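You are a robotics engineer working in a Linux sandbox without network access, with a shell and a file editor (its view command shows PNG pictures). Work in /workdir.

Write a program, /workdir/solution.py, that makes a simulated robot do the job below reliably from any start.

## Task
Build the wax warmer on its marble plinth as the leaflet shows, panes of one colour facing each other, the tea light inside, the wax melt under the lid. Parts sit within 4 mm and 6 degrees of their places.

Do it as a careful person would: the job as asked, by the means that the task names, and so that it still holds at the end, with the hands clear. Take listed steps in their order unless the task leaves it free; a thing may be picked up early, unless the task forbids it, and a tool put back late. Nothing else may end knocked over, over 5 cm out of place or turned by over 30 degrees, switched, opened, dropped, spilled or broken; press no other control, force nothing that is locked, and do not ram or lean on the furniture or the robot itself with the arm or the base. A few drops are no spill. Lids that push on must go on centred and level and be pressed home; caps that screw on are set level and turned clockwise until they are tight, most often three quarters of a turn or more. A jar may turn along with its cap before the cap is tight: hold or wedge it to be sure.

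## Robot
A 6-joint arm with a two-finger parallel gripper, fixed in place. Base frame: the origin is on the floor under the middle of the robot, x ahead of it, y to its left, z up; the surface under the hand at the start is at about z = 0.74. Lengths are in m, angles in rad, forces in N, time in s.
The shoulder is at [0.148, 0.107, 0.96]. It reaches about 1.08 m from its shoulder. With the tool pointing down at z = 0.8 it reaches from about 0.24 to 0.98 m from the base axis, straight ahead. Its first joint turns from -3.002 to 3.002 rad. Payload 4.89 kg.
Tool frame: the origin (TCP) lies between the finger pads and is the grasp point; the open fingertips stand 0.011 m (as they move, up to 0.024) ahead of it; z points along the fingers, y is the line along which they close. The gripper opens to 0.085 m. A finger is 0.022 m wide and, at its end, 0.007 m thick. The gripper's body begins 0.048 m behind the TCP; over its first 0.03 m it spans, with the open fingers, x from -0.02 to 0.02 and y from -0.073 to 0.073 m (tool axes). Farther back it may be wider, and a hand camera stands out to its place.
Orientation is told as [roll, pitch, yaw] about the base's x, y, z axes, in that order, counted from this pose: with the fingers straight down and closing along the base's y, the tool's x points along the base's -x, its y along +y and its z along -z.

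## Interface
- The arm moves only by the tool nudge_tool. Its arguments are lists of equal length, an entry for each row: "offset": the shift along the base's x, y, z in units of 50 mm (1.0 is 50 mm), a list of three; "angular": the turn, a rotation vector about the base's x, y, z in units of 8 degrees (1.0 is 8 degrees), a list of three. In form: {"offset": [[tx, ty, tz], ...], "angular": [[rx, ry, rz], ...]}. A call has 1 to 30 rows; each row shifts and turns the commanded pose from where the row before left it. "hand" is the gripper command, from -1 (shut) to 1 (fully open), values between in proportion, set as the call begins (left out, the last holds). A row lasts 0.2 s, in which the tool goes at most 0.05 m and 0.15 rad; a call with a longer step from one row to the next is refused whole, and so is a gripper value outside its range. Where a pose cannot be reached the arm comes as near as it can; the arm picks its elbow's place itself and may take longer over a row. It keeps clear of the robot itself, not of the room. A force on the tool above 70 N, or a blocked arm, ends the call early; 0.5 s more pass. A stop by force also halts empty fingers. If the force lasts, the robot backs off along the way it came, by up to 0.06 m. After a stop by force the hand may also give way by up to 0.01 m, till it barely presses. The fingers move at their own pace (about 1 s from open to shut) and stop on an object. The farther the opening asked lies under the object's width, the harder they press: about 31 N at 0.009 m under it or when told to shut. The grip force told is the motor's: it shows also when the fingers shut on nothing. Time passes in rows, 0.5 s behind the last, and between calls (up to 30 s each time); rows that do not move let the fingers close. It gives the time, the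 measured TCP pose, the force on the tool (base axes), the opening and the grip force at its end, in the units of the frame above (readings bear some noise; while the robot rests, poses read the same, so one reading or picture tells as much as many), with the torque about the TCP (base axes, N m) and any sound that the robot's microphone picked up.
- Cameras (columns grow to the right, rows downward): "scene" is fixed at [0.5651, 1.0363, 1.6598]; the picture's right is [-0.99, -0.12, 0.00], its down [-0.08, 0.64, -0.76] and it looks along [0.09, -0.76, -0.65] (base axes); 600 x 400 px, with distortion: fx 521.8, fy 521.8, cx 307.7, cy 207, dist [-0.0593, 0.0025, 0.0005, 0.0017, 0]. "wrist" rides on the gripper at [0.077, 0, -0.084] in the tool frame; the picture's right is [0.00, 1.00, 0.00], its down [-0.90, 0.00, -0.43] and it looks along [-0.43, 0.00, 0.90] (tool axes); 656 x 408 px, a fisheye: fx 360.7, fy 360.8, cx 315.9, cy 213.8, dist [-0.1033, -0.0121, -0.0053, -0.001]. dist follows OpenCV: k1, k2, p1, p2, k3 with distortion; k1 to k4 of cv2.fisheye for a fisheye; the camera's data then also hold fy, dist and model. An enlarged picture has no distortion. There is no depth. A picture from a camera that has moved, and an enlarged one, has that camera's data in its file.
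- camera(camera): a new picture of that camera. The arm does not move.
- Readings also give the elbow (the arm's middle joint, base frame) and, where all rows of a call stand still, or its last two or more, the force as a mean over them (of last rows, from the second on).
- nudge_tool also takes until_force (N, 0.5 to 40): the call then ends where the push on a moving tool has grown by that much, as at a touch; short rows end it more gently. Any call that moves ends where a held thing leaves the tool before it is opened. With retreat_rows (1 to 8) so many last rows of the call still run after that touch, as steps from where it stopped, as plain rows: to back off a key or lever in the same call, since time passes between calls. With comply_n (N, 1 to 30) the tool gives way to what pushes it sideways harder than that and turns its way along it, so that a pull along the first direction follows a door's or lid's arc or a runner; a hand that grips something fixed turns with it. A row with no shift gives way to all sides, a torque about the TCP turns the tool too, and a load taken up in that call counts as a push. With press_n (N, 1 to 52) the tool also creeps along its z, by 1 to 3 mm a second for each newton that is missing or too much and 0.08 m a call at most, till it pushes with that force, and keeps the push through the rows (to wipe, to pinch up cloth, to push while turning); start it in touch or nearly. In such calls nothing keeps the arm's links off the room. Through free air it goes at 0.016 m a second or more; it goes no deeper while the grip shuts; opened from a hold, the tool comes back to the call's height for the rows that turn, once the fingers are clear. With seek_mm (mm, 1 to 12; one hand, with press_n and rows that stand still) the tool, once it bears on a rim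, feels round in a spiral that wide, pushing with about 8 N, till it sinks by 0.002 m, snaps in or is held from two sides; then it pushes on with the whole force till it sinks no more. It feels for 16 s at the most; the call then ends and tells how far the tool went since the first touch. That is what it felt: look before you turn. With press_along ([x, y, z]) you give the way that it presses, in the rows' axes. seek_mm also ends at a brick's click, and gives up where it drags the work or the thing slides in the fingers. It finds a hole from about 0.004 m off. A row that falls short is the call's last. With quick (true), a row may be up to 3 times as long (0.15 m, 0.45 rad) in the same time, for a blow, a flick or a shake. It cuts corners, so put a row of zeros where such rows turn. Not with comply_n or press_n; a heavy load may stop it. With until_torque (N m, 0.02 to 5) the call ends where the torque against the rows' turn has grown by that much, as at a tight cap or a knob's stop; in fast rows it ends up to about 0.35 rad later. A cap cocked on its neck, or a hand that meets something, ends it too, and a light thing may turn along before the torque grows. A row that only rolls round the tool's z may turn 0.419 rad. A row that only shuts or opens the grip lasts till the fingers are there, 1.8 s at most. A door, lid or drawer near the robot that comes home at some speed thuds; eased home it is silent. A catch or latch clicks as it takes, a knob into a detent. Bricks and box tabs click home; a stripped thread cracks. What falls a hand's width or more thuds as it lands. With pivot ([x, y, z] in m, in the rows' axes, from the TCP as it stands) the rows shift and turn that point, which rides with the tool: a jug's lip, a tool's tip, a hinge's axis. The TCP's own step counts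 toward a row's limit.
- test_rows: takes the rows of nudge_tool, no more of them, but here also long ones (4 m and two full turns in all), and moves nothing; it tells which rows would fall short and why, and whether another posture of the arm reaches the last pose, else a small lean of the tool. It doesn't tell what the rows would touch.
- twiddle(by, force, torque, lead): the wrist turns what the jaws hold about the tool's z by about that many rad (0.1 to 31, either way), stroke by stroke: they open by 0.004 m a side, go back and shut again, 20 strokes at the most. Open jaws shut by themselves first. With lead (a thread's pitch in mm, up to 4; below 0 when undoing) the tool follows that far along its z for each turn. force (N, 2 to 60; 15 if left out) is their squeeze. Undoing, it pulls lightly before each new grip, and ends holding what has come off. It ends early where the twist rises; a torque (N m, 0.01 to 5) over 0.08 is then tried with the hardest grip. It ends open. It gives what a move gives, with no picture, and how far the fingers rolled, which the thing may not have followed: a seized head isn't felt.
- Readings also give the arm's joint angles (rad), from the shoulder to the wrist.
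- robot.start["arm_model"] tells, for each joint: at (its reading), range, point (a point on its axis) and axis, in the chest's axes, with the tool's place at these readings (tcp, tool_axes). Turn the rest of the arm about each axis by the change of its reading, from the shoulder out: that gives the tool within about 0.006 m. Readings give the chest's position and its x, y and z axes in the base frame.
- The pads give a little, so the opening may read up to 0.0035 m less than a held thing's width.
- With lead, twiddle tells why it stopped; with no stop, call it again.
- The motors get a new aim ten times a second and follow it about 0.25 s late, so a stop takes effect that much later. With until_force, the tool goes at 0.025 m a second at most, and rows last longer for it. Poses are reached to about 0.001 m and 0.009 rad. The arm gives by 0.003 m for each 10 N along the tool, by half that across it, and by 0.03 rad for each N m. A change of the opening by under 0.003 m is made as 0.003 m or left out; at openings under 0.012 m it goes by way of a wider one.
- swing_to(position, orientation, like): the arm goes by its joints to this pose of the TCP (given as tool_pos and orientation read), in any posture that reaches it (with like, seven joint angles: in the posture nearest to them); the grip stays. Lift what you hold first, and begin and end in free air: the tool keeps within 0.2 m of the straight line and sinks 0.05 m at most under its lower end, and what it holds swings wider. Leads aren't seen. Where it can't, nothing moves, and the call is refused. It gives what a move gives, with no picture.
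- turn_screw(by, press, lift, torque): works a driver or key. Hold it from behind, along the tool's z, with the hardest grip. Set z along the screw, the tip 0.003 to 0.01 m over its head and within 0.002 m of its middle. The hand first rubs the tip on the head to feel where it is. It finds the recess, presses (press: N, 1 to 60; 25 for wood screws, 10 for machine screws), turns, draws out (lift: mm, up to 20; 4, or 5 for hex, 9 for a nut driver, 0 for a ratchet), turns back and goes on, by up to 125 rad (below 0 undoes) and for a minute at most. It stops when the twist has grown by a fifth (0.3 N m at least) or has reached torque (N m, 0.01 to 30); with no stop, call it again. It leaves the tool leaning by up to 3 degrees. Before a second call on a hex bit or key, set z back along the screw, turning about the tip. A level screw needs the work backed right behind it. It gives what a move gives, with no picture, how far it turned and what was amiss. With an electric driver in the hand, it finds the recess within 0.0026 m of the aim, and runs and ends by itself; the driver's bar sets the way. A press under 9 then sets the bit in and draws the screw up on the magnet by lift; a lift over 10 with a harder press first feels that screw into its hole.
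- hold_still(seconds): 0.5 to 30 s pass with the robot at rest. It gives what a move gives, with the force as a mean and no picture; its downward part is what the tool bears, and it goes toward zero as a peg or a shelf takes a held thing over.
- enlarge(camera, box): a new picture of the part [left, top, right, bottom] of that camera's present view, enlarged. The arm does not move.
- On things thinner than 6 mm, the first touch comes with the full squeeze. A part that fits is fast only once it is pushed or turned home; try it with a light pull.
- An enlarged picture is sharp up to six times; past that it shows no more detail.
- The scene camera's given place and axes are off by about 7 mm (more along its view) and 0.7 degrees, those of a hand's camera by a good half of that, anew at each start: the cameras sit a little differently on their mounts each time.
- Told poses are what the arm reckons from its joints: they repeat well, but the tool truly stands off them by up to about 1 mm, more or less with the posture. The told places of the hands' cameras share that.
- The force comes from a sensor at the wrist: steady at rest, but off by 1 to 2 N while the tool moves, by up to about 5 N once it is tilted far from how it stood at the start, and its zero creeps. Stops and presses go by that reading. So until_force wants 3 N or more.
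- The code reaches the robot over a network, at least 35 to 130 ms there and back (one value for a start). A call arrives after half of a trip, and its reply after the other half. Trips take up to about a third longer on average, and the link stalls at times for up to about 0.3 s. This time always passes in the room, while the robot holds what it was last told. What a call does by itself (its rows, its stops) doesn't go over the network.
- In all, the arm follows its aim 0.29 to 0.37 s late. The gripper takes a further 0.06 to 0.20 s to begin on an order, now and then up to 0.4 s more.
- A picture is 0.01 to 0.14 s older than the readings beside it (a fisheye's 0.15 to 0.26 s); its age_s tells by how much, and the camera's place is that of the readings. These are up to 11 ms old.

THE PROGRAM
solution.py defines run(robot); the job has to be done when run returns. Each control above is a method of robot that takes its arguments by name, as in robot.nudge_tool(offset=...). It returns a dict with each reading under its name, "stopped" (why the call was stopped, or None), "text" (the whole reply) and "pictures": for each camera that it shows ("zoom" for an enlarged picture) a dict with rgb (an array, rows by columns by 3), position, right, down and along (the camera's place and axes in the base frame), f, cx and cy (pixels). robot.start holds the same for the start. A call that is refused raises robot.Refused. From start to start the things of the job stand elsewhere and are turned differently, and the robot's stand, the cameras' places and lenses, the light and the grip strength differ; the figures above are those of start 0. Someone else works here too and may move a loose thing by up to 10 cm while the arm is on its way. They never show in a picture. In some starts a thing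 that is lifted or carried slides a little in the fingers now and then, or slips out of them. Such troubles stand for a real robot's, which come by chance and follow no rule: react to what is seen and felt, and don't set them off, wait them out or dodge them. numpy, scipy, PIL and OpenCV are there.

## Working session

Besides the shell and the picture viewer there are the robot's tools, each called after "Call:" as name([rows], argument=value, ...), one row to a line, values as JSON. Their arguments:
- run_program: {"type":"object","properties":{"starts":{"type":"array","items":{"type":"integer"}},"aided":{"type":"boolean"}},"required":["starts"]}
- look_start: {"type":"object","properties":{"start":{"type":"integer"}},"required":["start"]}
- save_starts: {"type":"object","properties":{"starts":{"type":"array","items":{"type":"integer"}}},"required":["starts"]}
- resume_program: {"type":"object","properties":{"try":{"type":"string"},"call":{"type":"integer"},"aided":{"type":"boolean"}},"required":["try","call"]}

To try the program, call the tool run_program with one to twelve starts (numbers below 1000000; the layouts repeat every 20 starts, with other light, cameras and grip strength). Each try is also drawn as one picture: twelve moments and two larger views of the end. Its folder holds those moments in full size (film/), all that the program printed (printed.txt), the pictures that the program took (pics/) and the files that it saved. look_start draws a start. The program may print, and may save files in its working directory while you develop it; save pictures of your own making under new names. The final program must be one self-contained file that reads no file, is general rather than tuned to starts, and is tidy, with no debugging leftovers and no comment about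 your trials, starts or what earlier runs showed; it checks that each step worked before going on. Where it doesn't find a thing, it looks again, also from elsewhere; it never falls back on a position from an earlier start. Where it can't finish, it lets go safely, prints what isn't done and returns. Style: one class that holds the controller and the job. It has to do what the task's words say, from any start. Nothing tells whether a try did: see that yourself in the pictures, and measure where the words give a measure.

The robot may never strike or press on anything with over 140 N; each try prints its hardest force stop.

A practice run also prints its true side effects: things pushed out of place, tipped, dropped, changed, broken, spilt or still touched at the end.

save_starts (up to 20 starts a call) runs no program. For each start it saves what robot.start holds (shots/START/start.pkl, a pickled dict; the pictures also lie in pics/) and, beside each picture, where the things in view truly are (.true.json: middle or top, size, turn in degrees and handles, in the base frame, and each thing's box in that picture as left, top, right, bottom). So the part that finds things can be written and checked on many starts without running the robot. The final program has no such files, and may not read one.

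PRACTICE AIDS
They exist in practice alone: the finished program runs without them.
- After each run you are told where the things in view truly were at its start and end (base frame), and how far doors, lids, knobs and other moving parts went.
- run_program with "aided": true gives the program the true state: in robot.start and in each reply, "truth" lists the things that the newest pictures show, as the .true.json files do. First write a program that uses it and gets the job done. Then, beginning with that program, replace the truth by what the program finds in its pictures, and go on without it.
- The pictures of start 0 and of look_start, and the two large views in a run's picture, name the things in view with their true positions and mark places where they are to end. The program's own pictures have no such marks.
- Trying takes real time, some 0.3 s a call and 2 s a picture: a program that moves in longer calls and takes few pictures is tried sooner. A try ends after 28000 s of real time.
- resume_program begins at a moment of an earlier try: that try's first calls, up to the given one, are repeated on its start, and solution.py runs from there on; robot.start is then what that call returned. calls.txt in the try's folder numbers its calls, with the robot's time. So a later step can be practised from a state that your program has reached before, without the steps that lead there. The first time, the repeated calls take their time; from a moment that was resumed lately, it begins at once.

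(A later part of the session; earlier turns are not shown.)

```bash
cd /workdir && cat src/b_vision.py
```

```text
# ------------------------------------------------------------------ vision
# A view is a picture with its camera's pose and lens, and the boxes that stand
# in the way of the camera: the fingers, their load and other things.

CELL = 2 * MM


def make_view(picture, correction, fingers=(), load=()):
    axes = np.column_stack([picture["right"], picture["down"], picture["along"]])
    told = shift(*picture["position"])
    told[:3, :3] = Rotation.from_matrix(axes).as_matrix()
    logs = np.log(picture["rgb"].astype(np.float32) + 14)
    mixing = np.array([[1 / 3, 1, 0], [1 / 3, -1, 0.7], [1 / 3, 0, -0.7]], np.float32)
    return Record(rgb=picture["rgb"], smooth_rgb=cv2.blur(picture["rgb"], (3, 3)), image=logs @ mixing, fields={},
                  told=told, pose=told @ correction, fingers=list(fingers), load=list(load), blockers=list(fingers),
                  focal=np.array([picture["f"], picture.get("fy", picture["f"])]),
                  centre=np.array([picture["cx"], picture["cy"]]), size=np.array(picture["rgb"].shape[1::-1]),
                  fisheye=picture["dist"] if picture.get("model") == "fisheye" else None)


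def project(view, points, camera=None):
    camera = view.pose if camera is None else camera
    local = (points - camera[:3, 3]) @ camera[:3, :3]
    if view.fisheye is None:
        return local[..., :2] / np.maximum(local[..., 2:], 1e-6) * view.focal + view.centre
    radius = np.linalg.norm(local[..., :2], axis=-1, keepdims=True) + 1e-12
    angle = np.minimum(np.arctan2(radius, local[..., 2:]), 1.25)
    bent = angle * (1 + angle ** 2 * np.polyval(view.fisheye[::-1], angle ** 2))
    return local[..., :2] / radius * bent * view.focal + view.centre


def in_sight(view, points):
    pixels = project(view, points)
    sight = points - view.pose[:3, 3]
    inside = ((pixels > 3) & (pixels < view.size - 4)).all(1)
    inside &= sight @ view.pose[:3, 2] > 0.5 * np.linalg.norm(sight, axis=1)
    return inside & ~hidden_by(view.blockers, view.pose[:3, 3], points)


def showing(view, edges, pose):
    """The rows of an edge model that the view shows when the thing is at pose."""
    sight = moved(inverse(pose), view.pose[:3, 3]) - edges[:, :3]
    a, b = (sight * edges[:, 6:9]).sum(1) > 0, (sight * edges[:, 9:12]).sum(1) > 0
    edges = edges[(a ^ b) | (a & b & (edges[:, 12] > 0))]
    return edges[in_sight(view, moved(pose, edges[:, :3]))]


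def outline(view, edges, pose):
    """Pixels of the edge points, and the unit normals of the edges there."""
    pixels = project(view, moved(pose, edges[:, :3]))
    along = project(view, moved(pose, edges[:, :3] + 1e-4 * edges[:, 3:6])) - pixels
    along /= np.linalg.norm(along, axis=1, keepdims=True) + 1e-12
    return pixels, along[:, ::-1] * [-1, 1]


def pixel_size(view, pose):
    """About how wide a pixel is at the thing, in m."""
    return abs((pose[:3, 3] - view.pose[:3, 3]) @ view.pose[:3, 2]) / view.focal[0]


def edge_field(image, blur, faint=0.05):
    """Edge directions as doubled angles; their length nears 1 for any step clearly above faint."""
    smooth = cv2.GaussianBlur(image, (0, 0), blur)
    gx, gy = (cv2.Sobel(smooth, cv2.CV_32F, *order, scale=2.5 * blur / 8) for order in ((1, 0), (0, 1)))
    xx, xy, yy = (gx * gx).sum(2), (gx * gy).sum(2), (gy * gy).sum(2)
    return np.dstack([xx - yy, 2 * xy]) / (xx + yy + faint ** 2)[..., None]


def chroma(rgb):
    logs = np.log(np.asarray(rgb, np.float32) + 2)
    return np.minimum(logs[..., :2] - logs[..., 1:], 1.5)


def table_grey(view):
    """The camera's colour cast, from the greys of a picture of the table."""
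    smooth = cv2.blur(view.rgb, (5, 5))[::4, ::4]
    tints = chroma(smooth)
    return np.median(tints[(np.linalg.norm(tints, axis=2) < 0.25) & (smooth.mean(2) > 50)], axis=0)


def has_colour(rgb, colour, grey):
    middle, leeway = COLOURS[colour]
    return np.linalg.norm((chroma(rgb) - grey - middle) / leeway, axis=-1) < 1


def alike(colour, other):
    """Whether the one colour may be taken for the other."""
    (a, a_leeway), (b, b_leeway) = np.array(COLOURS[colour]), np.array(COLOURS[other])
    return np.linalg.norm((a - b) / (a_leeway + b_leeway)) < 1


def colour_share(views, points, colour, grey):
    """How many of the points that are in sight have the colour."""
    hits = []
    for view in views:
        u, v = np.round(project(view, points[in_sight(view, points)])).astype(int).T
        hits.extend(has_colour(view.smooth_rgb[v, u], colour, grey))
    return float(np.mean(hits)) if len(hits) > 3 else None


def make_plan(views, low, high):
    """A grid over a part of the table, on which the views are laid over each other."""
    x, y = (np.arange(a, b + 4 * CELL, CELL) for a, b in zip(low, high))
    return Record(views=views, x=x[:len(x) // 4 * 4], y=y[:len(y) // 4 * 4], fields={})


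def plan_field(plan, z):
    """The edges on the level plane at z (rows along y), as a mean that favours the steep views."""
    if z not in plan.fields:
        x, y = np.meshgrid(plan.x.reshape(-1, 4).mean(1), plan.y.reshape(-1, 4).mean(1))
        points = np.dstack([x, y, np.full_like(x, z)])
        total, weights = 0, 0.02
        for view in plan.views:
            sight = view.pose[:3, 3] - points
            seen = in_sight(view, points.reshape(-1, 3)).reshape(x.shape)
            weight = cv2.erode(seen * (sight[..., 2] / np.linalg.norm(sight, axis=2)) ** 4, np.ones((3, 3)))
            weight, pixels = (cv2.resize(a.astype(np.float32), None, fx=4, fy=4)
                              for a in (weight, project(view, points)))
            blur = max(0.3, 0.4 * CELL * view.focal[0] / max(view.pose[2, 3] - z, 0.05))
            flat = cv2.remap(cv2.GaussianBlur(view.image, (0, 0), blur), pixels, None, cv2.INTER_LINEAR)
            total, weights = total + edge_field(flat, 0.9) * weight[..., None], weights + weight
        plan.fields[z] = total / weights[..., None]
    return plan.fields[z]


def scan(plan, edges, yaws, count, z=TABLE):
    """The best places of a level thing by its level upper edges: (score, pose), best first."""
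    edges = edges[(edges[:, 8] > 0.6) & (np.abs(edges[:, 5]) < 0.1)]
    heights = np.round(edges[:, 2] / (2 * MM)) * 2 * MM
    radius = int(np.linalg.norm(edges[:, :2], axis=1).max() / CELL) + 2
    best, best_yaw = -1.0, 0.0
    for yaw in yaws:
        score = 0
        for height in np.unique(heights):
            rows = placed(turn(z=yaw), edges[heights == height])
            u, v = (np.round(rows[:, :2] / CELL).astype(int) + radius).T
            normal = 2 * np.arctan2(rows[:, 3], -rows[:, 4])
            kernel = np.zeros((2, 2 * radius + 1, 2 * radius + 1), np.float32)
            np.add.at(kernel, (slice(None), v, u), [np.cos(normal), np.sin(normal)])
            field = plan_field(plan, round(z + height, 3))
            score = score + sum(cv2.filter2D(field[..., k], -1, kernel[k], borderType=cv2.BORDER_CONSTANT)
                                for k in range(2)) / len(edges)
        best, best_yaw = np.maximum(best, score), np.where(score > best, yaw, best_yaw)
    v, u = np.nonzero((best == cv2.dilate(best, np.ones((15, 15)))) & (best > 0.12))
    order = np.argsort(-best[v, u])[:count]
    return [(float(best[i, j]), level(plan.x[j], plan.y[i], z, best_yaw[i, j])) for i, j in zip(v[order], u[order])]


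def edge_points(view, edges, pose, reach):
    """For each edge point the nearest clear edge in the picture: pixels, normals, which were found."""
    pixels, normals = outline(view, edges, pose)
    steps = np.arange(-reach - 1.5, reach + 1.6, 0.5)
    across = np.array([-1.5, 0, 1.5])[:, None, None, None] * (normals[:, ::-1] * [-1, 1])[:, None]
    samples = pixels[:, None] + steps[:, None] * normals[:, None] + across
    if "smooth" not in view.fields:
        view.fields["smooth"] = cv2.GaussianBlur(view.image, (0, 0), 0.8)
    profiles = np.stack([map_coordinates(view.fields["smooth"][..., c], [samples[..., 1], samples[..., 0]],
                                         order=1, mode="nearest").mean(0) for c in range(3)], -1)
    strength = np.linalg.norm(profiles[:, 4:] - profiles[:, :-4], axis=2)
    before, here, after = strength[:, :-2], strength[:, 1:-1], strength[:, 2:]
    offsets = steps[3:-3] + 0.25 * (before - after) / np.minimum(before - 2 * here + after, -1e-9)
    peaks = (here >= before) & (here > after) & (here > 0.03)
    merit = np.where(peaks, np.sqrt(here) * np.exp(-(steps[3:-3] / reach) ** 2), 0)
    pick = np.arange(len(pixels)), merit.argmax(1)
    found = merit[pick] > 0
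    return pixels + np.where(found, offsets[pick], 0)[:, None] * normals, normals, found


def agreement(views, edges, pose, within):
    """The share of the edge points in sight that lie on an edge of the pictures, and their number."""
    hits = []
    for view in views:
        rows = showing(view, edges, pose)
        if len(rows):
            leeway = max(within / pixel_size(view, pose @ shift(*rows[:, :3].mean(0))), 0.8)
            pixels, normals = outline(view, rows, pose)
            targets, _, found = edge_points(view, rows, pose, leeway + 1)
            aligned = field_at(view, 1.2, pixels, normals) > 0.1
            hits.append(found & aligned & (np.linalg.norm(targets - pixels, axis=1) < leeway))
    hits = np.concatenate(hits) if hits else np.zeros(0)
    return (float(hits.mean()) if len(hits) else 0.0), len(hits)


def field_at(view, blur, pixels, normals):
    """How well the picture's edges at the pixels run the way the model's do, from -1 to 1."""
    if blur not in view.fields:
        view.fields[blur] = edge_field(view.image, blur)
    u, v = np.moveaxis(np.clip(np.round(pixels), 0, view.size - 1).astype(int), -1, 0)
    field = view.fields[blur][v, u]
    x, y = normals[..., 0], normals[..., 1]
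    return field[..., 0] * (x * x - y * y) + field[..., 1] * 2 * x * y


def rough_fits(views, edges, start, spread, pivot, count, grain):
    """The likeliest of a cloud of twists about the pivot, each within the spread (m, rad) of start."""
    random = np.random.default_rng(0)
    frame = start @ shift(*pivot)
    shown = [(view, showing(view, edges, start)) for view in views]
    shown = [(view, rows[::max(1, len(rows) // 120)]) for view, rows in shown if len(rows)]
    if not shown:
        return [np.zeros(6)]

    def scores(twists, detail):
        turns = Rotation.from_rotvec(twists[:, 3:]).as_matrix()
        total = 0
        for view, rows in shown:
            points = np.einsum("kij,nj->kni", turns, rows[:, :3] - pivot) + twists[:, None, :3]
            blur = 1.2 * 2 ** np.clip(round(math.log2(grain * detail / pixel_size(view, frame) / 1.2)), 0, 3)
            normals = outline(view, rows, start)[1]
            total = total + field_at(view, blur, project(view, moved(frame, points)), normals).sum(1)
        return total

    twists = random.uniform(-1, 1, (5000, 6)) * spread
    twists[:1000] *= 0.35
    twists[0] = 0
    seeds = twists[np.argsort(-scores(twists, 0.6 * MM))[:40]]
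    for scale, detail in ((0.15, 0.5 * MM), (0.08, 0.3 * MM), (0.04, 0.2 * MM), (0.02, 0.15 * MM)):
        cloud = seeds[:, None] + random.normal(0, scale, (len(seeds), 60, 6)) * spread
        cloud[:, 0] = seeds
        marks = scores(cloud.reshape(-1, 6), detail).reshape(len(seeds), -1)
        order = np.argsort(-marks.max(1))[:max(count, len(seeds) * 2 // 3)]
        seeds = cloud[order, marks.argmax(1)[order]]
    return list(seeds[:count])


def fit(views, edges, start, spread, pivot=(0, 0, 0), count=3, grain=1):
    """Fits an edge model to the views, near start. The spread tells how far it may lie off in its
    own axes, as three shifts in mm and three turns about the pivot in degrees."""
    spread = np.asarray(spread, float) * [MM, MM, MM, DEG, DEG, DEG]
    leeway = np.maximum(spread / 2, 1e-6)
    pivot = np.asarray(pivot, float)

    def pose_at(six):
        return start @ shift(*pivot) @ twist(six) @ shift(*-pivot)

    results = []
    for six in rough_fits(views, edges, start, spread, pivot, count, grain):
        for reach in (0.8 * MM, 0.5 * MM, 0.35 * MM):
            pose, matches = pose_at(six), []
            for view in views:
                rows = showing(view, edges, pose)
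                if len(rows):
                    size = pixel_size(view, pose @ shift(*rows[:, :3].mean(0)))
                    targets, normals, found = edge_points(view, rows, pose, max(grain * reach / size, 2))
                    matches.append((view, rows[found, :3], targets[found], normals[found],
                                    max(0.6, 0.3 * grain * reach / size)))

            def residuals(x):
                at = pose_at(x)
                misses = [((project(view, moved(at, points)) - targets) * normals).sum(1) / noise
                          for view, points, targets, normals, noise in matches]
                softened = [np.sign(miss) * np.sqrt(np.log1p(miss ** 2)) for miss in misses]
                return np.concatenate(softened + [x / leeway])

            six = least_squares(residuals, six, x_scale=leeway, max_nfev=8).x
        quality, points = agreement(views, edges, pose_at(six), grain * 0.3 * MM)
        results.append(Record(pose=pose_at(six), quality=quality, points=points))
    return max(results, key=lambda result: result.quality)


def table_rim(views, grey):
    """Points round the rim of the grey table top, as far as it lies in the table's area."""
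    x, y = (np.arange(a, b, 0.01) for a, b in zip(*TABLE_AREA))
    marks = [np.pad(np.where(has_colour(view.smooth_rgb, "pale", grey), 1, -0.5), 1) for view in views]
    plain = votes(views, marks, np.stack(np.meshgrid(x, y, TABLE, indexing="ij"), -1)[:, :, 0]) > 0
    front = max(x[(plain.mean(1) < 0.6) & (x < 0.5)], default=x[0]) + 0.01
    sides = y[plain[(x > front) & (x < 0.8)].mean(0) > 0.5]
    right, left = (sides[0], sides[-1]) if len(sides) else (y[0], y[-1])
    corners = [(front, right, TABLE), (front, left, TABLE), (x[-1], left, TABLE), (x[-1], right, TABLE)]
    return np.vstack([np.linspace(corners[k - 1], corners[k], 60) for k in range(4)])


def evidence(view, colour, grey, known, rim):
    """How much each pixel speaks for a lost thing of this colour, from -1 to 1. Beyond the table's
    rim, and where a known thing may hide it or be taken for it, a pixel says little."""
    brightness = view.smooth_rgb.mean(2)
    border = np.clip(project(view, rim), -9999, 9999).astype(np.int32)
    table = cv2.fillPoly(np.zeros(brightness.shape, np.uint8), [border], 1)
    match = has_colour(view.smooth_rgb, colour, grey) & (brightness > 12)
    if alike(colour, "pale"):
        match &= brightness > 1.12 * cv2.medianBlur(brightness.astype(np.uint8), 151)
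    elif colour == "walnut":
        bare = brightness[has_colour(view.smooth_rgb, "pale", grey) & (table > 0)]
        match &= brightness < 0.62 * np.median(bare if len(bare) else brightness)
    marks = (np.where(match, 1, -1) * np.where(table, 1, 0.15)).astype(np.float32)
    covers = [(view.fingers + view.load, True)]
    covers += [(body(thing), thing.name == "leaflet" or any(alike(colour, other) for other in thing.colours
                                                            if other != "oak")) for thing in known]
    for boxes, confusing in covers:
        for pose, half in boxes:
            points = box_points([(pose, half + 4 * MM)], 30 * MM)
            points = points[(points - view.pose[:3, 3]) @ view.pose[:3, 2] > 20 * MM]
            if len(points) > 2:
                hull = cv2.convexHull(np.round(project(view, points)).astype(np.int32))
                covered = cv2.fillConvexPoly(np.zeros(marks.shape, np.uint8), hull, 1) > 0
                marks[covered] = np.clip(marks[covered], -0.2, 0.2 if confusing else 1)
    return cv2.copyMakeBorder(cv2.GaussianBlur(marks, (0, 0), 1.5), 1, 1, 1, 1, cv2.BORDER_CONSTANT, value=0)


def votes(views, marks, points):
    """The evidence for the points, summed over the views."""
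    total = 0
    for view, picture in zip(views, marks):
        u, v = np.moveaxis(np.clip(project(view, points) + 1.5, 0, view.size + 1).astype(int), -1, 0)
        total = total + picture[v, u]
    return total


def blobs(views, marks, low, high, cell, count, likely):
    """The middles of the places over a part of the table with the most evidence, which counts less
    far from the likely point."""
    axes = [np.arange(a, b, cell) for a, b in zip((*low, TABLE + 2 * MM), (*high, TABLE + 0.19))]
    grid = np.stack(np.meshgrid(*axes, indexing="ij"), -1)
    weight = np.maximum(votes(views, marks, grid) - 1.05, 0) ** 2
    weight /= 1 + (np.linalg.norm((grid - likely)[..., :2], axis=-1) / 0.12) ** 2
    found = []
    for _ in range(count):
        density = gaussian_filter(weight, 12 * MM / cell, mode="constant")
        if density.max() <= 0:
            break
        near = np.linalg.norm(grid - grid[np.unravel_index(density.argmax(), density.shape)], axis=-1) < 0.07
        found.append(np.average(grid[near], axis=0, weights=weight[near] + 1e-9))
        weight[near] = 0
    return found


def tumbled_poses(views, marks, kind, near, boxes, count):
    """The poses near a point, turned in any way, that best explain the evidence. It hardly tells a
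    top from a foot, or a pane's height from its width, so each pose comes both ways."""
    random = np.random.default_rng(0)
    middle = np.array([0, 0, kind.size[2] / 2])
    model = kind.edges[random.permutation(len(kind.edges))[:120], :3] - middle
    model *= np.linspace(0.95, 0.2, len(model))[:, None] ** 0.5
    faces = kind.size.min() / kind.size
    boxes = [each for each in boxes if apart(each[0], shift(*near)) < 0.2]

    def scores(turns, places):
        points = np.einsum("kij,nj->kni", turns.as_matrix(), model) + places[:, None]
        some = points[:, :16].reshape(-1, 3)
        buried = (distance_to(boxes, some) < -3 * MM) | (some[:, 2] < TABLE - 2 * MM)
        total = -buried.reshape(len(places), -1).mean(1) * len(views)
        for view, picture in zip(views, marks):
            sight = near - view.pose[:3, 3]
            area = np.abs(sight @ turns.as_matrix()) @ faces / np.linalg.norm(sight)
            total += area * votes([view], [picture], points).mean(1)
        return total

    turns, places = Rotation.from_quat(random.normal(size=(6000, 4))), near + random.normal(0, 11 * MM, (6000, 3))
    best = np.argsort(-scores(turns, places))[:50]
    for scale in (1, 0.7, 0.5, 0.35, 0.25, 0.15, 0.1):
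        parents = np.repeat(best, 50)
        noise = random.normal(0, scale, (len(parents), 6)) * (np.arange(len(parents)) % 50 > 0)[:, None]
        turns = Rotation.from_rotvec(noise[:, 3:] * 14 * DEG) * turns[parents]
        places = places[parents] + noise[:, :3] * 7 * MM
        result = scores(turns, places).reshape(-1, 50)
        best = (50 * np.arange(len(result)) + result.argmax(1))[np.argsort(-result.max(1))]
    others = [turn(x=math.pi)] if not kind.reversible else [turn(y=QUARTER)] if kind.sides == 2 else []
    return [shift(*places[k]) @ turn(*turns[k].as_rotvec()) @ other @ shift(*-middle)
            for k in best[:count] for other in [np.eye(4)] + others]


def calibrate(views, edges, pose):
    """The camera's true pose against its told one, from views of a level thing near pose."""
    x = np.zeros(9)

    def thing(x):
        return pose @ level(x[6], x[7], 0, x[8])

    matches = []
    for view in views:
        own = fit([view], edges, pose, (12, 12, 10, 1.5, 1.5, 4))
        if own.quality > 0.45:
            rows = showing(view, edges, own.pose)
            targets, normals, found = edge_points(view, rows, own.pose, 2.5)
            matches.append((view, rows[found, :3], targets[found], normals[found]))
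    if len(matches) < max(4, len(views) - 1):
        return None

    def residuals(x):
        misses = [((project(view, moved(thing(x), points), view.told @ twist(x)) - targets) * normals).sum(1)
                  for view, points, targets, normals in matches]
        return np.concatenate(misses + [x[:3] / (4 * MM), x[3:6] / (0.5 * DEG)])

    for scale in (10, 3, 0.7):
        solved = least_squares(residuals, x, loss="cauchy", f_scale=scale, x_scale=MM)
        x = solved.x
    return Record(correction=twist(x), pose=thing(x), miss=float(np.median(np.abs(solved.fun))))
```

```bash
cd /workdir && sed -n 1,340p src/c_job.py
```

```text
# ----------------------------------------------------------------- the job

SURVEY_PLACES = ((0.38, 0.3), (0.66, 0.3), (0.71, -0.07), (0.42, -0.07), (0.38, -0.44), (0.66, -0.44))
SURVEY_HEIGHT = 1.08
TABLE_AREA = (0.16, -0.78), (1.12, 0.62)
NUDGES = np.array([(0, 0), (0, 1), (0, -1), (1.5, 0), (-1.5, 0), (0, 2), (0, -2), (0, 3), (0, -3)]) * 0.9 * MM


class Builder:
    """Drives the arm and builds the warmer. Whatever goes wrong in a step raises RuntimeError."""

    def __init__(self, robot):
        self.robot = robot
        self.held = self.grip = None
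        self.in_hand = np.eye(4)
        self.read(robot.start)
        self.aim = self.hand
        self.correction = np.eye(4)
        self.grey = self.rim = None
        self.surveys = 0
        self.lens = make_view(robot.start["pictures"]["wrist"], self.correction)
        self.mount = inverse(self.hand) @ self.lens.told

        self.plinth, self.leaflet = new_thing("plinth"), new_thing("leaflet")
        self.block, self.stand = new_thing("post block"), new_thing("pane stand")
        self.posts = [new_thing("post", self.block, place) for place in BLOCK_HOLES]
        self.panes = [new_thing("pane", self.stand, place) for place in STAND_SLOTS]
        self.loose = [new_thing(name) for name in
                      ("top frame", "candle cup", "tea light", "wax melt", "melting dish", "lid")]
        self.things = [self.plinth, self.leaflet, self.block, self.stand] + self.loose + self.posts + self.panes
        self.table_places = []

    # ---- moving

    def read(self, reply):
        self.reply = reply
        self.opening = reply["opening"]
        self.hand = shift(*reply["tool_pos"])
        self.hand[:3, :3] = Rotation.from_euler("xyz", reply["orientation"]).as_matrix()
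        if self.held:
            self.held.pose = self.hand @ self.in_hand

    def send(self, steps, rest=0, **options):
        """Runs the hand through the steps, a row for each. Tells whether it was stopped on the way."""
        steps = list(steps) + [steps[-1] if steps else self.aim] * rest
        for first in range(0, len(steps), 30):
            poses = [self.aim] + steps[first:first + 30]
            pairs = list(zip(poses, poses[1:]))
            offsets = [(b[:3, 3] - a[:3, 3]) / 0.05 for a, b in pairs]
            turns = [Rotation.from_matrix(b[:3, :3] @ a[:3, :3].T).as_rotvec() / (8 * DEG) for a, b in pairs]
            self.read(self.robot.nudge_tool(offset=np.array(offsets).tolist(), angular=np.array(turns).tolist(),
                                            **options))
            self.aim = poses[-1]
            off = inverse(self.aim) @ self.hand
            if self.reply["stopped"] or np.linalg.norm(off[:3, 3]) > 3 * MM or tilt_of(off) > 1.5 * DEG:
                self.aim = self.hand
            self.check_hold()
            if self.reply["stopped"]:
                return True
        return False

    def check_hold(self):
        if self.held and self.opening < max(self.grip.width - 6 * MM, 1.2 * MM):
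            lost, self.held = self.held, None
            lost.found = False
            raise RuntimeError(f"the {lost.name} has left the fingers")

    def glide(self, *goals, stride=40 * MM, rest=0):
        """A free move through the goals, with a pause at each corner."""
        steps = []
        for start, goal in zip((self.aim,) + goals, goals):
            if not np.allclose(start, goal, atol=1e-5):
                steps += steps[-1:] + between(start, goal, stride, 0.13)
        if self.send(steps, rest):
            raise RuntimeError(f"the arm was {self.reply['stopped']}")

    def feel(self, goal, force, stride=2 * MM):
        """A slow move that ends at a touch. Tells whether it did."""
        return self.send(between(self.aim, goal, stride, 0.02), until_force=force)

    def set_opening(self, opening):
        self.send([], rest=4, hand=float(np.clip(2 * opening / 0.085 - 1, -1, 1)))

    def settle(self, goal, point=(0, 0, 0), within=0.35 * MM):
        """Brings the hand to the goal so exactly that a point of it is right. The arm ignores the
        smallest steps, so it comes in by a short hop and twist."""
        for _ in range(3):
            self.glide(shift(z=5 * MM) @ goal @ turn(z=1.5 * DEG), goal, stride=15 * MM, rest=1)
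            miss = moved(goal, point) - moved(self.hand, point)
            if np.linalg.norm(miss[:2]) < within and tilt_of(inverse(goal) @ self.hand) < 0.3 * DEG:
                break
            self.aim = self.hand
        if np.linalg.norm(miss) > 3 * MM:
            raise RuntimeError("the arm does not reach the place")
        self.aim = goal

    def rise(self, height):
        self.glide(within_reach(shift(z=max(0, height - self.aim[2, 3])) @ self.aim))

    # ---- keeping clear

    def known(self, *ignored):
        return [thing for thing in self.things
                if thing.found and all(thing is not other for other in (self.held, *ignored))]

    def obstacles(self, *ignored):
        return [each for thing in self.known(*ignored) for each in body(thing)]

    @staticmethod
    def room_at(hand, points, boxes):
        """The reach to spare at a pose, and the gap between all that moves and the boxes."""
        spare, arm = arm_at(hand)
        near = [each for each in boxes if apart(each[0], hand) < 0.5]
        return spare, distance_to(near, np.vstack([moved(hand, points), arm])).min()

    def way_to(self, goal):
        """The lowest clear way to the goal, or None: up, across and down. It stays above the height
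        of the loose parts, which someone may have moved."""
        start = self.aim
        boxes = self.obstacles() + [box(shift(z=TABLE), (-0.2, -1, -0.05), (1.3, 1, 0.025))]
        points = hand_points(self.opening)
        if self.held:
            points = np.vstack([points, box_points(body(self.held, self.in_hand), 10 * MM)])
        ends = [(end[:3, 3], self.room_at(end, points, boxes)[1]) for end in (start, goal)]

        def shortfall(way, enough):
            worst = 0.0
            for a, b in zip(way, way[1:]):
                for pose in between(a, b, 20 * MM, 0.15):
                    wanted = min([25 * MM] + [gap + 0.3 * np.linalg.norm(pose[:3, 3] - end) for end, gap in ends])
                    spare, gap = self.room_at(pose, points, boxes)
                    worst = max(worst, wanted - gap - 2 * MM, -3 * spare)
                    if worst > enough:
                        return worst
            return worst

        ways = [[start, goal]]
        options = itertools.product(np.arange(0, 0.31, 0.025), (0, 0.06, 0.12, 0.2))
        for rise, pull in sorted(options, key=lambda option: option[0] + 0.8 * option[1]):
            first, last = (shift(z=max(start[2, 3], goal[2, 3]) + rise - end[2, 3]) @ end for end in (start, goal))
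            ways.append([start, within_reach(first), within_reach(first, pull), within_reach(last, pull),
                         within_reach(last), goal])
        best, least = None, 18 * MM
        for way in ways:
            lack = shortfall(way, least)
            if lack < least:
                best, least = way[1:], lack
            if least <= 0:
                break
        return best

    def travel(self, goal):
        way = self.way_to(goal)
        if way is None:
            raise RuntimeError("there is no clear way for the arm")
        self.glide(*way, rest=2)

    def awkwardness(self, poses, points, boxes):
        """A cost for working at these poses; infinite where the hand cannot be."""
        if abs(yaw_of(poses[0])) > 160 * DEG or tilt_of(poses[0]) > 70 * DEG:
            return math.inf
        if min(arm_at(pose)[0] for pose in poses) < 3 * MM:
            return math.inf
        spare, gap = np.min([self.room_at(pose, points, boxes) for pose in poses], axis=0)
        lowest = min(moved(poses[0], points)[:, 2].min(), arm_at(poses[0])[1][:, 2].min() - 10 * MM)
        if min(gap, lowest - TABLE) < 0.3 * MM:
            return math.inf
        return (4 * max(0, 1 - gap / (15 * MM)) ** 2 + max(0, 1 - spare / (25 * MM)) ** 2
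                + tilt_of(poses[0]) / (16 * DEG) + 0.3 * (yaw_of(poses[0]) / QUARTER) ** 2)

    # ---- seeing

    def picture(self, points=None):
        """A view of the hand camera, enlarged to the points if there are any."""
        fingers = finger_boxes(self.hand, self.opening)
        if points is None:
            fingers = [(middle, half + 4 * MM) for middle, half in fingers]
            shot = self.robot.camera(camera="wrist")["pictures"]["wrist"]
        else:
            self.lens.pose = self.hand @ self.mount @ self.correction
            pixels = np.clip(project(self.lens, points), (110, 0), self.lens.size - (110, 1))
            low, high = pixels.min(0), pixels.max(0)
            half = np.clip((high - low).max() / 2 + 8, 55, self.lens.size[1] / 2 - 1)
            middle = np.clip((low + high) / 2, half, self.lens.size - 1 - half)
            frame = [int(value) for value in np.concatenate([middle - half, middle + half])]
            shot = self.robot.enlarge(camera="wrist", box=frame)["pictures"]["zoom"]
        return make_view(shot, self.correction, fingers, body(self.held) if self.held else [])

    def close_up(self, *things):
        return self.picture(box_points([each for thing in things for each in body(thing)], 30 * MM))

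    def survey(self):
        """Pictures of the whole table; each survey takes them from other places."""
        dx, dy = ((0, 0), (-0.05, 0.1), (0.04, -0.1))[self.surveys % 3]
        self.surveys += 1
        self.rise(SURVEY_HEIGHT)
        views = []
        for x, y in SURVEY_PLACES if self.hand[1, 3] > -0.07 else SURVEY_PLACES[::-1]:
            self.glide(within_reach(level(x + dx, y + dy, SURVEY_HEIGHT)), stride=45 * MM, rest=2)
            views.append(self.picture())
        self.grey = np.median([table_grey(view) for view in views], axis=0)
        self.rim = table_rim(views, self.grey)
        return views

    def look_around(self, point, size):
        """Enlarged pictures of the space round a point, from above and from three sides."""
        points = box_points([(shift(*point), np.full(3, size / 2))], size)
        boxes, views = self.obstacles(), []
        for back, yaw in ((0.07, -1.3), (0.1, 0), (-0.03, 0), (0.07, 1.3)):
            poses = [within_reach(level(*point[:2], max(point[2] + 0.17, 0.98), yaw) @ shift(-back), pull)
                     for pull in (0, 0.04, 0.08, 0.12)]
            clear = [pose for pose in poses if self.room_at(pose, hand_points(self.opening), boxes)[1] > 20 * MM]
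            way = clear and self.way_to(clear[0])
            if way:
                self.glide(*way, rest=2)
                views.append(self.picture(points))
        return views

    def contents(self, thing):
        """All that stands in the thing or on it."""
        inner = [other for other in self.things if other.host is thing]
        return inner + [each for other in inner for each in self.contents(other)]

    def relocate(self, thing, pose):
        change = pose @ inverse(thing.pose)
        for each in [thing] + self.contents(thing):
            each.pose, each.found = change @ each.pose, True

    def unblock(self, views, *things):
        """Lets everything but these things stand in the way of the views."""
        boxes = self.obstacles(*things)
        for view in views:
            view.blockers = view.fingers + boxes + ([] if any(thing is self.held for thing in things) else view.load)

    def measure(self, views, thing, spread, pivot=(0, 0, 0)):
        """Fits a thing to the views near where it is thought to be. Gives the fit if it is good."""
        self.unblock(views, thing)
        result = fit(views, thing.kind.edges, thing.pose, spread, pivot, grain=thing.kind.grain)
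        return result if result.quality > (0.45 if thing.kind.sides else 0.6) and result.points >= 25 else None

    def tint(self, views, thing, pose):
        """How much of the thing shows its colour."""
        shares = [colour_share(views, moved(pose, thing.kind.patch), colour, self.grey) for colour in thing.colours]
        return max(0.5 if share is None else share for share in shares)

    def seek(self, plan, thing):
        """Looks for an upright thing and its contents on the plan of the table."""
        group = [(each, inverse(thing.pose) @ each.pose) for each in [thing] + self.contents(thing)]
        members = [each for each, _ in group]
        edges = np.vstack([placed(place, each.kind.coarse) for each, place in group])
        if thing is self.leaflet:
            plan = make_plan(plan.views, (self.plinth.pose[0, 3], TABLE_AREA[0][1]), TABLE_AREA[1])
            yaws = np.arange(-30, 31, 1.5) * DEG
        elif thing.kind.sides:
            yaws = yaw_of(thing.pose) + np.arange(-180 / thing.kind.sides, 180 / thing.kind.sides, 3) * DEG
        else:
            yaws = [0.0]
        self.unblock(plan.views, *members)
        best, best_merit = None, 0.15
        for score, pose in scan(plan, edges, yaws, 8):
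            if distance_to(self.obstacles(*members), moved(pose, [[0, 0, 5 * MM]]))[0] < 8 * MM:
                continue
            if thing is self.leaflet:
                result = fit(plan.views, thing.kind.edges, pose, (10, 50, 0, 0, 0, 2), count=1, grain=3)
                score, pose = 1.5 * score * result.quality, result.pose
            shares = [self.tint(plan.views, each, pose @ place) for each, place in group]
            merit = score * min(1, shares[0] / 0.6) * min(1, np.mean(shares[1:] or [1]) / 0.6)
            if merit > best_merit:
                best, best_merit = pose, merit
        if best is not None:
            self.relocate(thing, best)
        return best is not None

    def find(self, things, views=None, rounds=3):
        """Finds upright things on the table, looking from elsewhere while one is missing. Gives the
        last views."""
        for _ in range(rounds):
            seen, views = views or self.survey(), None
            for view in seen:
                view.pose = view.told @ self.correction
            plan = make_plan(seen, *TABLE_AREA)
            things = [thing for thing in things if not self.seek(plan, thing)]
            if not things:
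                break
        return seen

    def search(self, step, views):
        """Looks for a part that has fallen and may lie anywhere, turned in any way."""
        part, kind = step.part, step.part.kind
        places = [step] + self.rests_for(part) if part.sort in ("post", "pane") else [step]
        boxes, last, pivot = self.obstacles(part), middle_of(part)[:3, 3], (0, 0, kind.size[2] / 2)
        spread = np.array([5, 5, 5, 7, 7, {"post": 30}.get(part.sort, 7 if kind.sides else 0)])

        def marks_of(pictures):
            return [evidence(view, part.colours[0], self.grey, self.known(part), self.rim) for view in pictures]

        def merit(result):
            return (result.quality - 0.35) * result.points

        for point in blobs(views, marks_of(views), *TABLE_AREA, 7 * MM, 2, last) + [last]:
            close = self.look_around(point, kind.size.max() + 30 * MM)
            marks = marks_of(close)
            starts = [seat_of(place) for place in places if apart(seat_of(place), shift(*point)) < 0.08]
            for near in blobs(close, marks, point[:2] - 0.09, point[:2] + 0.09, 4 * MM, 1, point):
                starts += tumbled_poses(close, marks, kind, near, boxes, 10)
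            self.unblock(close, part)
            fits = [fit(close, kind.edges, start, spread, pivot, 1, kind.grain) for start in starts]
            for result in sorted(fits, key=merit, reverse=True)[:2]:
                for leeway in ([*kind.size / 3 / MM, *spread[3:] / 5], spread, spread / 2):
                    result = max(result, fit(close, kind.edges, result.pose, leeway, pivot, 3, kind.grain), key=merit)
                if result.quality > 0.5 and result.points >= 60 and self.tint(close, part, result.pose) > 0.25:
                    part.found, part.host, part.views = True, None, close
                    part.pose = laid_flat(part, result.pose, boxes)
                    for place in places:
                        if lies_at(part, result.pose, seat_of(place), 5 * MM, 7 * DEG):
                            part.host, part.pose, part.views = place.host, seat_of(place), []
                    return

    def look_for(self, step):
        """Finds a part that is not where it was thought to be."""
        part = step.part
        part.misses += 1
        part.views = []
        self.set_opening(0.085)
        upright = part.misses == 1 and (part.host or part.sort not in ("post", "pane"))
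        views = self.find([part.host or part] if upright else [], rounds=1)
        if not part.found:
            self.search(step, views)
        if not part.found:
            raise RuntimeError(f"the {part.name} is not to be seen")

    def calibrate_camera(self):
        """Looks at the plinth from several sides to learn how the camera sits on the hand."""
        views = []
        for forward, height, yaw in ((0, 0.98, 0), (0, 0.92, 1.5), (0.04, 0.92, 0.75), (-0.04, 0.92, 0),
                                     (0.04, 0.92, -0.75), (0, 0.92, -1.5)):
            pose = level(*self.plinth.pose[:2, 3], height, yaw) @ shift(forward)
            self.glide(within_reach(pose), rest=2)
            views.append(self.close_up(self.plinth))
        result = calibrate(views, self.plinth.kind.edges, self.plinth.pose)
```

```bash
cd /workdir && sed -n 340,700p src/c_job.py
```

```text
        result = calibrate(views, self.plinth.kind.edges, self.plinth.pose)
        if result is None or result.miss > 1.2:
            return False
        self.correction = result.correction
        self.relocate(self.plinth, result.pose)
        return True

    def get_bearings(self):
        """Finds everything on the table and tells the panes apart."""
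        self.set_opening(0.085)
        for _ in range(4):
            views = self.find([self.plinth], rounds=1)
            if self.plinth.found and self.calibrate_camera():
                break
            self.plinth.found = False
        else:
            raise RuntimeError("the plinth is not to be seen")
        views = views + self.find([self.leaflet, self.block, self.stand] + self.loose, views)
        if not self.block.found or not self.stand.found:
            raise RuntimeError("the posts or the panes are not to be seen")
        self.table_places = [thing.pose for thing in self.loose if thing.found]
        self.unblock(views, *self.panes)

        def greenness(pane):
            green, orange = (colour_share(views, moved(pane.pose, pane.kind.patch), colour, self.grey) or 0
                             for colour in ("green", "orange"))
            return green - orange

        self.panes.sort(key=greenness)
        for pane, colour in zip(self.panes, ("orange", "orange", "green", "green")):
            pane.colours, pane.name = [colour], f"{colour} pane"

    # ---- choosing

    def steps(self):
        """The leaflet's steps: the part, what it goes into, its place there, how deep it goes in, and by
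        how much it may fall short of that."""
        frame, cup, light, melt, dish, lid = self.loose
        plan = [(cup, self.plinth, shift(z=22 * MM), 6), (light, cup, shift(z=14.5 * MM), 8.5)]
        plan += [(post, self.plinth, shift(*corner, 8 * MM), 20) for post, corner in zip(self.posts, CORNERS)]
        plan += [(pane, self.plinth, turn(z=k * QUARTER) @ shift(0, 46 * MM, 28 * MM), 104)
                 for pane, k in zip(self.panes, (0, 2, 1, 3))]
        plan += [(frame, self.plinth, shift(z=116 * MM), 16), (dish, frame, shift(z=6 * MM), 8),
                 (melt, dish, shift(z=11.5 * MM), 14.5), (lid, dish, shift(z=19.5 * MM), 6.5)]
        return [Record(part=part, host=host, place=place, depth=depth * MM, slack=max(2.5, depth / 10) * MM)
                for part, host, place, depth in plan]

    def rests_for(self, part):
        """Steps that stand a part in a free place of its rack or of the table."""
        rack, places = {"post": (self.block, BLOCK_HOLES), "pane": (self.stand, STAND_SLOTS)}.get(
            part.sort, (None, self.table_places))
        depth = rack.kind.size[2] - places[0][2, 3] if rack else 0
        rests = [Record(part=part, host=rack, place=place, depth=depth, slack=max(6 * MM, depth - 6 * MM))
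                 for place in places]
        boxes = self.obstacles(part, rack)
        return [rest for rest in rests
                if distance_to(boxes, box_points(body(part, seat_of(rest)), 10 * MM)).min() > 10 * MM]

    @staticmethod
    def gap_for(part, grip):
        """How far the fingers open to go round a part."""
        return min(grip.width + (14 if part.kind.sides else 18) * MM, 0.085)

    @staticmethod
    def hover_for(part, grip, hand):
        """The pose, back along the fingers, from which the camera looks at a part."""
        return hand @ shift(z=min(part.kind.size[2] - grip.tips[2], 25 * MM) + 25 * MM)

    def choose_spin(self, step, grip):
        """The best of the alike turns of a part in its seat, as (cost, spin)."""
        points = hand_points(min(grip.width + 9 * MM, 0.085))
        boxes = self.obstacles(step.part, step.host)
        options = []
        for spin in step.part.kind.spins:
            hand = seat_of(step) @ spin @ grip.pose
            options.append((self.awkwardness([hand, shift(z=step.depth + 8 * MM) @ hand], points, boxes), spin))
        return min(options, key=lambda option: option[0])

    def choose_grip(self, part, grips, steps):
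        """The grip and the step that suit each other and the way the part lies, or None. The part's
        pose becomes that of its likenesses to which the grip belongs."""
        boxes = self.obstacles(part)
        best, least = None, math.inf
        for grip in sorted(grips, key=lambda grip: tilt_of(grip.pose)):
            if tilt_of(grip.pose) / (16 * DEG) > least or any(grip is other for other in part.failed_grips):
                continue
            pads = box(np.eye(4), (-PAD, -grip.width / 2, -tip_length(grip.width)), (PAD, grip.width / 2, 0.015))
            points = np.vstack([hand_points(self.gap_for(part, grip)), box_points([pads], 6 * MM)])
            takes = []
            for like in part.kind.likenesses:
                grasp = part.pose @ like @ grip.pose
                poses = [grasp, self.hover_for(part, grip, grasp), shift(z=25 * MM) @ grasp]
                takes.append((self.awkwardness(poses, points, boxes), like))
            taking, like = min(takes, key=lambda option: option[0])
            for step in steps if taking < least else []:
                cost = taking + self.choose_spin(step, grip)[0]
                if cost < least:
                    best, least = (like, grip, step), cost
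        if best is None:
            return None
        part.pose = part.pose @ best[0]
        return best[1:]

    # ---- handling

    def spot(self, part):
        """Measures a part from where the hand hovers. Tells whether it is there."""
        view = self.close_up(part, part.host or part)
        if part.views:
            self.unblock([view], part)
            return agreement([view], part.kind.edges, part.pose, 1.5 * MM)[0] > 0.4
        if part.host:
            rack = self.measure([view], part.host, (8, 8, 0, 0, 0, 4))
            if rack is None:
                return False
            self.relocate(part.host, rack.pose)
            result = self.measure([view], part, (2, 2, 0, 2, 2, 3))
        else:
            result = self.measure([view], part, (10, 10, 2, 0, 0, 5) if part.kind.sides else (10, 10, 0, 0, 0, 0))
        if result is None or (not part.host and self.tint([view], part, result.pose) < 0.25):
            return False
        part.pose = level(*result.pose[:2, 3], part.pose[2, 3], yaw_of(result.pose))
        return True

    def drag_clear(self, part):
        """Draws a part that the fingers cannot get round toward the open, under the shut fingertips."""
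        boxes, points = self.obstacles(part), box_points(body(part), 10 * MM) + [0, 0, 3 * MM]
        middle, fingers = middle_of(part)[:3, 3], hand_points(0)
        low, high = self.rim.min(0)[:2] + 0.07, self.rim.max(0)[:2] - 0.07

        def openness(way):
            gaps = [distance_to(boxes, points + share * way).min() for share in np.linspace(0, 1, 12)]
            free = min(gaps) > min(gaps[0], 5 * MM) - 2 * MM and (low < (middle + way)[:2]).all() and (
                (middle + way)[:2] < high).all()
            return min(gaps[-1], 0.07) - 0.1 * np.linalg.norm(way) if free else -1

        ways = [length * turn(z=angle * DEG)[:3, 0] for length in (0.04, 0.08, 0.12) for angle in range(0, 360, 10)]
        hands = [level(*middle + [0, 0, 8 * MM], yaw * DEG) @ turn(y=lean * DEG) @ shift(z=tip_length(0))
                 for yaw in range(-150, 151, 15) for lean in (0, 15, -15, 30)]
        way = max(ways, key=openness)
        costs = [self.awkwardness([shift(*share * way) @ hand for share in (0, 0.25, 0.5, 1)]
                                  + [hand @ shift(z=0.05)], fingers, boxes) for hand in hands]
        if openness(way) > -1 and min(costs) < math.inf:
            hand = hands[np.argmin(costs)]
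            self.set_opening(0)
            self.travel(hand @ shift(z=0.05))
            if self.feel(hand @ shift(z=-0.03), 4, stride=4 * MM):
                self.send(between(self.aim, shift(*way) @ self.aim, 6 * MM, 1), press_n=7, press_along=[0, 0, -1])
            self.glide(within_reach(shift(z=0.05) @ self.aim))
            part.pose = shift(*way) @ part.pose

    def approach(self, step):
        """Hovers over the part with open fingers. Gives the grip, and the step for which it serves:
        the given one, or one that first stands the part up."""
        part = step.part
        usual, slanted = GRIPS[part.sort]
        for _ in range(3):
            choice = (self.choose_grip(part, usual, [step])
                      or self.choose_grip(part, usual + slanted, self.rests_for(part)))
            if choice is None:
                part.found = False
                if part.views:
                    self.drag_clear(part)
                raise RuntimeError(f"the hand cannot get at the {part.name}")
            grip, expected = choice[0], part.pose
            self.set_opening(self.gap_for(part, grip))
            self.travel(self.hover_for(part, grip, part.pose @ grip.pose))
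            if not self.spot(part):
                part.found = False
                raise RuntimeError(f"the {part.name} is not where it was")
            if apart(part.pose, expected) < 8 * MM:
                break
        return choice

    def take(self, part, grip):
        part.failed_grips.append(grip)
        grasp = part.pose @ grip.pose
        hover = self.hover_for(part, grip, grasp)
        self.settle(hover, within=0.6 * MM)
        touched = self.feel(grasp, 5, stride=4 * MM)
        if not touched or np.linalg.norm(self.hand[:3, 3] - grasp[:3, 3]) < 2.5 * MM:
            self.set_opening(max(grip.width - 12 * MM, 0))
            if abs(self.opening - grip.width) < min(4 * MM, grip.width / 2):
                dx, _, dz = (inverse(self.hand) @ grasp)[:3, 3]
                self.held, self.grip, self.in_hand = part, grip, shift(dx, 0, dz) @ inverse(grip.pose)
                top = part.host.pose[2, 3] + part.host.kind.size[2] if part.host else part.pose[2, 3]
                lift = within_reach(shift(z=top - part.pose[2, 3] + 25 * MM) @ self.aim)
                part.host, part.misses, part.views = None, 0, []
                if not self.feel(lift, 20, stride=5 * MM):
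                    part.failed_grips = []
                    return
                self.glide(grasp, stride=5 * MM)
                self.held = None
            self.set_opening(self.gap_for(part, grip))
        self.glide(hover, stride=10 * MM)
        part.found = False
        raise RuntimeError(f"the fingers could not take the {part.name}")

    def measure_hold(self, view):
        """Measures how the part sits in the fingers. It may have slid or turned, but a small change
        in height or tilt is more likely the fit's own error."""
        part, grip = self.held, self.grip
        spin = 1 if part.kind.sides else 0

        def measured(along, down, tilt):
            spread = (1, along, down, tilt, spin, spin) if grip.edgewise else (along, 1, down, spin, tilt, spin)
            return self.measure([view], part, spread, grip.tips)

        result, turned = measured(8, 22, 1), measured(12, 22, 20)
        if turned and tilt_of(inverse(part.pose) @ turned.pose) > 4.5 * DEG and (
                not result or turned.quality > result.quality + 0.05):
            result = turned
        elif result and not grip.edgewise and np.abs((inverse(part.pose) @ result.pose)[:3, 3]).max() < 2 * MM:
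            result = measured(2, 0, 1.5 if part.kind.size[2] > 50 * MM else 0) or result
        if result:
            self.in_hand, part.pose = inverse(self.hand) @ result.pose, result.pose

    def measure_site(self, view, step):
        """Measures what the part goes into; panes and the frame go by the tops of the posts, too."""
        host = step.host
        posts = self.posts if host is self.plinth and step.part.sort in ("pane", "top frame") else []
        edges = np.vstack([host.kind.edges] + [placed(inverse(host.pose) @ post.pose, POST_TOP) for post in posts])
        self.unblock([view], host, *posts)
        result = fit([view], edges, host.pose, (4, 4, 0, 0, 0, 1.5 if host.kind.sides else 0))
        if result.quality > 0.4 and result.points >= 25:
            self.relocate(host, result.pose)
            return True
        return False

    def lower(self, step, seat):
        """Lowers the held part into the seat by feel. Tells whether it went in; if not, lifts it again."""
        part = self.held

        def hand_at(height, sideways=0.0):
            return shift(z=height) @ seat @ shift(y=sideways) @ inverse(self.in_hand)

        self.settle(hand_at(step.depth + 2.5 * MM), self.in_hand[:3, 3])
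        touched = False
        if part.sort == "pane" and step.host is self.plinth:
            # A wiggle draws a leaning post's groove over the pane's edge.
            entered = step.depth - 10 * MM
            touched = self.feel(hand_at(entered), 4)
            if not touched:
                self.glide(*(hand_at(entered, way * MM) for way in (1.8, -1.8, 0)), stride=2 * MM)
                touched = self.feel(hand_at(8 * MM), 5, stride=4 * MM)
        if not touched:
            self.feel(hand_at(-4 * MM), 10 if part.sort == "post" else 4, stride=1.5 * MM)
        height = part.pose[2, 3] - seat[2, 3]
        # A round part drops the last bit, where the fingertips meet the rim of its seat.
        tips = moved(self.hand, [0, 0, -tip_length(self.opening)])[2] - part.pose[2, 3]
        drop = 0 if part.kind.sides else max(0, step.depth - tips + PAD * math.sin(tilt_of(self.hand)))
        if height < step.slack + drop:
            return True
        self.glide(shift(z=step.depth + 6 * MM - height) @ self.aim, stride=6 * MM)
        return False

    def put(self, step):
        """Carries the held part to its seat, puts it in and lets go."""
        part, grip = self.held, self.grip
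        spin = self.choose_spin(step, grip)[1]
        for nudges in (NUDGES[:1], NUDGES[:1], NUDGES):
            seat = seat_of(step) @ spin
            above = shift(z=step.depth + 25 * MM) @ seat @ inverse(self.in_hand)
            self.travel(within_reach(above @ shift(0 if part.kind.sides else 25 * MM)))
            site = moved(seat, spots(35, step.depth / MM)[:, :3])
            view = self.picture(np.vstack([box_points(body(part), 30 * MM), site]))
            self.measure_hold(view)
            if step.host and not self.measure_site(view, step):
                self.find([self.plinth if step.host.fitted else step.host], rounds=1)
            elif any(self.lower(step, seat_of(step) @ shift(*nudge) @ spin) for nudge in nudges):
                break
        else:
            raise RuntimeError(f"the {part.name} does not go in")
        part.host, part.pose = step.host, seat_of(step) @ spin
        self.let_go()

    def let_go(self):
        part, self.held = self.held, None
        self.set_opening(self.grip.width + 9 * MM)
        self.glide(self.hover_for(part, self.grip, self.aim), stride=8 * MM, rest=2)

    def is_seated(self, step):
        """Looks whether a part that has just been let go sits in its place."""
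        part = step.part
        if part.sort == "pane":
            self.glide(within_reach(shift(z=25 * MM) @ self.aim @ shift(y=20 * MM)), rest=2)
        spread = (3, 3, 4, 4, 4, 4) if part.kind.sides else (4, 4, 0, 0, 0, 0)
        result = self.measure([self.close_up(part)], part, spread)
        return result is not None and lies_at(part, result.pose, seat_of(step), 3.5 * MM, 5.5 * DEG)

    def install(self, step):
        """Builds one part in and checks it, going back to whatever went wrong."""
        part = step.part
        for _ in range(10):
            try:
                if self.held:
                    self.set_down()
                if not part.found:
                    self.look_for(step)
                if part.host is step.host:
                    return
                grip, goal = self.approach(step)
                self.take(part, grip)
                self.put(goal)
                if goal is step:
                    if self.is_seated(step):
                        return
                    part.found, part.host, part.misses = False, None, 1
            except RuntimeError as trouble:
                print(f"Trying again: {trouble}.")
        raise RuntimeError(f"the {part.name} could not be built in")

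    def set_down(self):
        """Stands the held part in a free place."""
        rests = [(self.choose_spin(rest, self.grip)[0], rest) for rest in self.rests_for(self.held)]
        cost, rest = min(rests, key=lambda option: option[0], default=(math.inf, None))
        if cost == math.inf:
            raise RuntimeError(f"there is no place to put the {self.held.name} down")
        self.put(rest)

    def withdraw(self):
        """Lets go of whatever is still held, on the table, and takes the hand away."""
        for place in self.table_places:
            if self.held and distance_to(self.obstacles(), place[None, :3, 3])[0] > 0.05:
                self.travel(within_reach(shift(z=0.03) @ place @ inverse(self.in_hand)))
                self.feel(shift(z=-0.06) @ self.aim, 5, stride=4 * MM)
                self.let_go()
        self.glide(within_reach(shift(z=0.08) @ self.aim), within_reach(shift(z=0.08) @ self.aim, 0.12))

    def work(self):
        try:
            self.get_bearings()
            for step in self.steps():
                self.install(step)
                step.part.fitted = True
        except (RuntimeError, self.robot.Refused) as trouble:
            missing = [step.part.name for step in self.steps() if not step.part.fitted]
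            print(f"Stopped: {trouble}. Not built in: {', '.join(missing)}.")
        try:
            self.withdraw()
        except (RuntimeError, self.robot.Refused) as trouble:
            print(f"The hand could not be taken away: {trouble}.")


def run(robot):
    Builder(robot).work()
```

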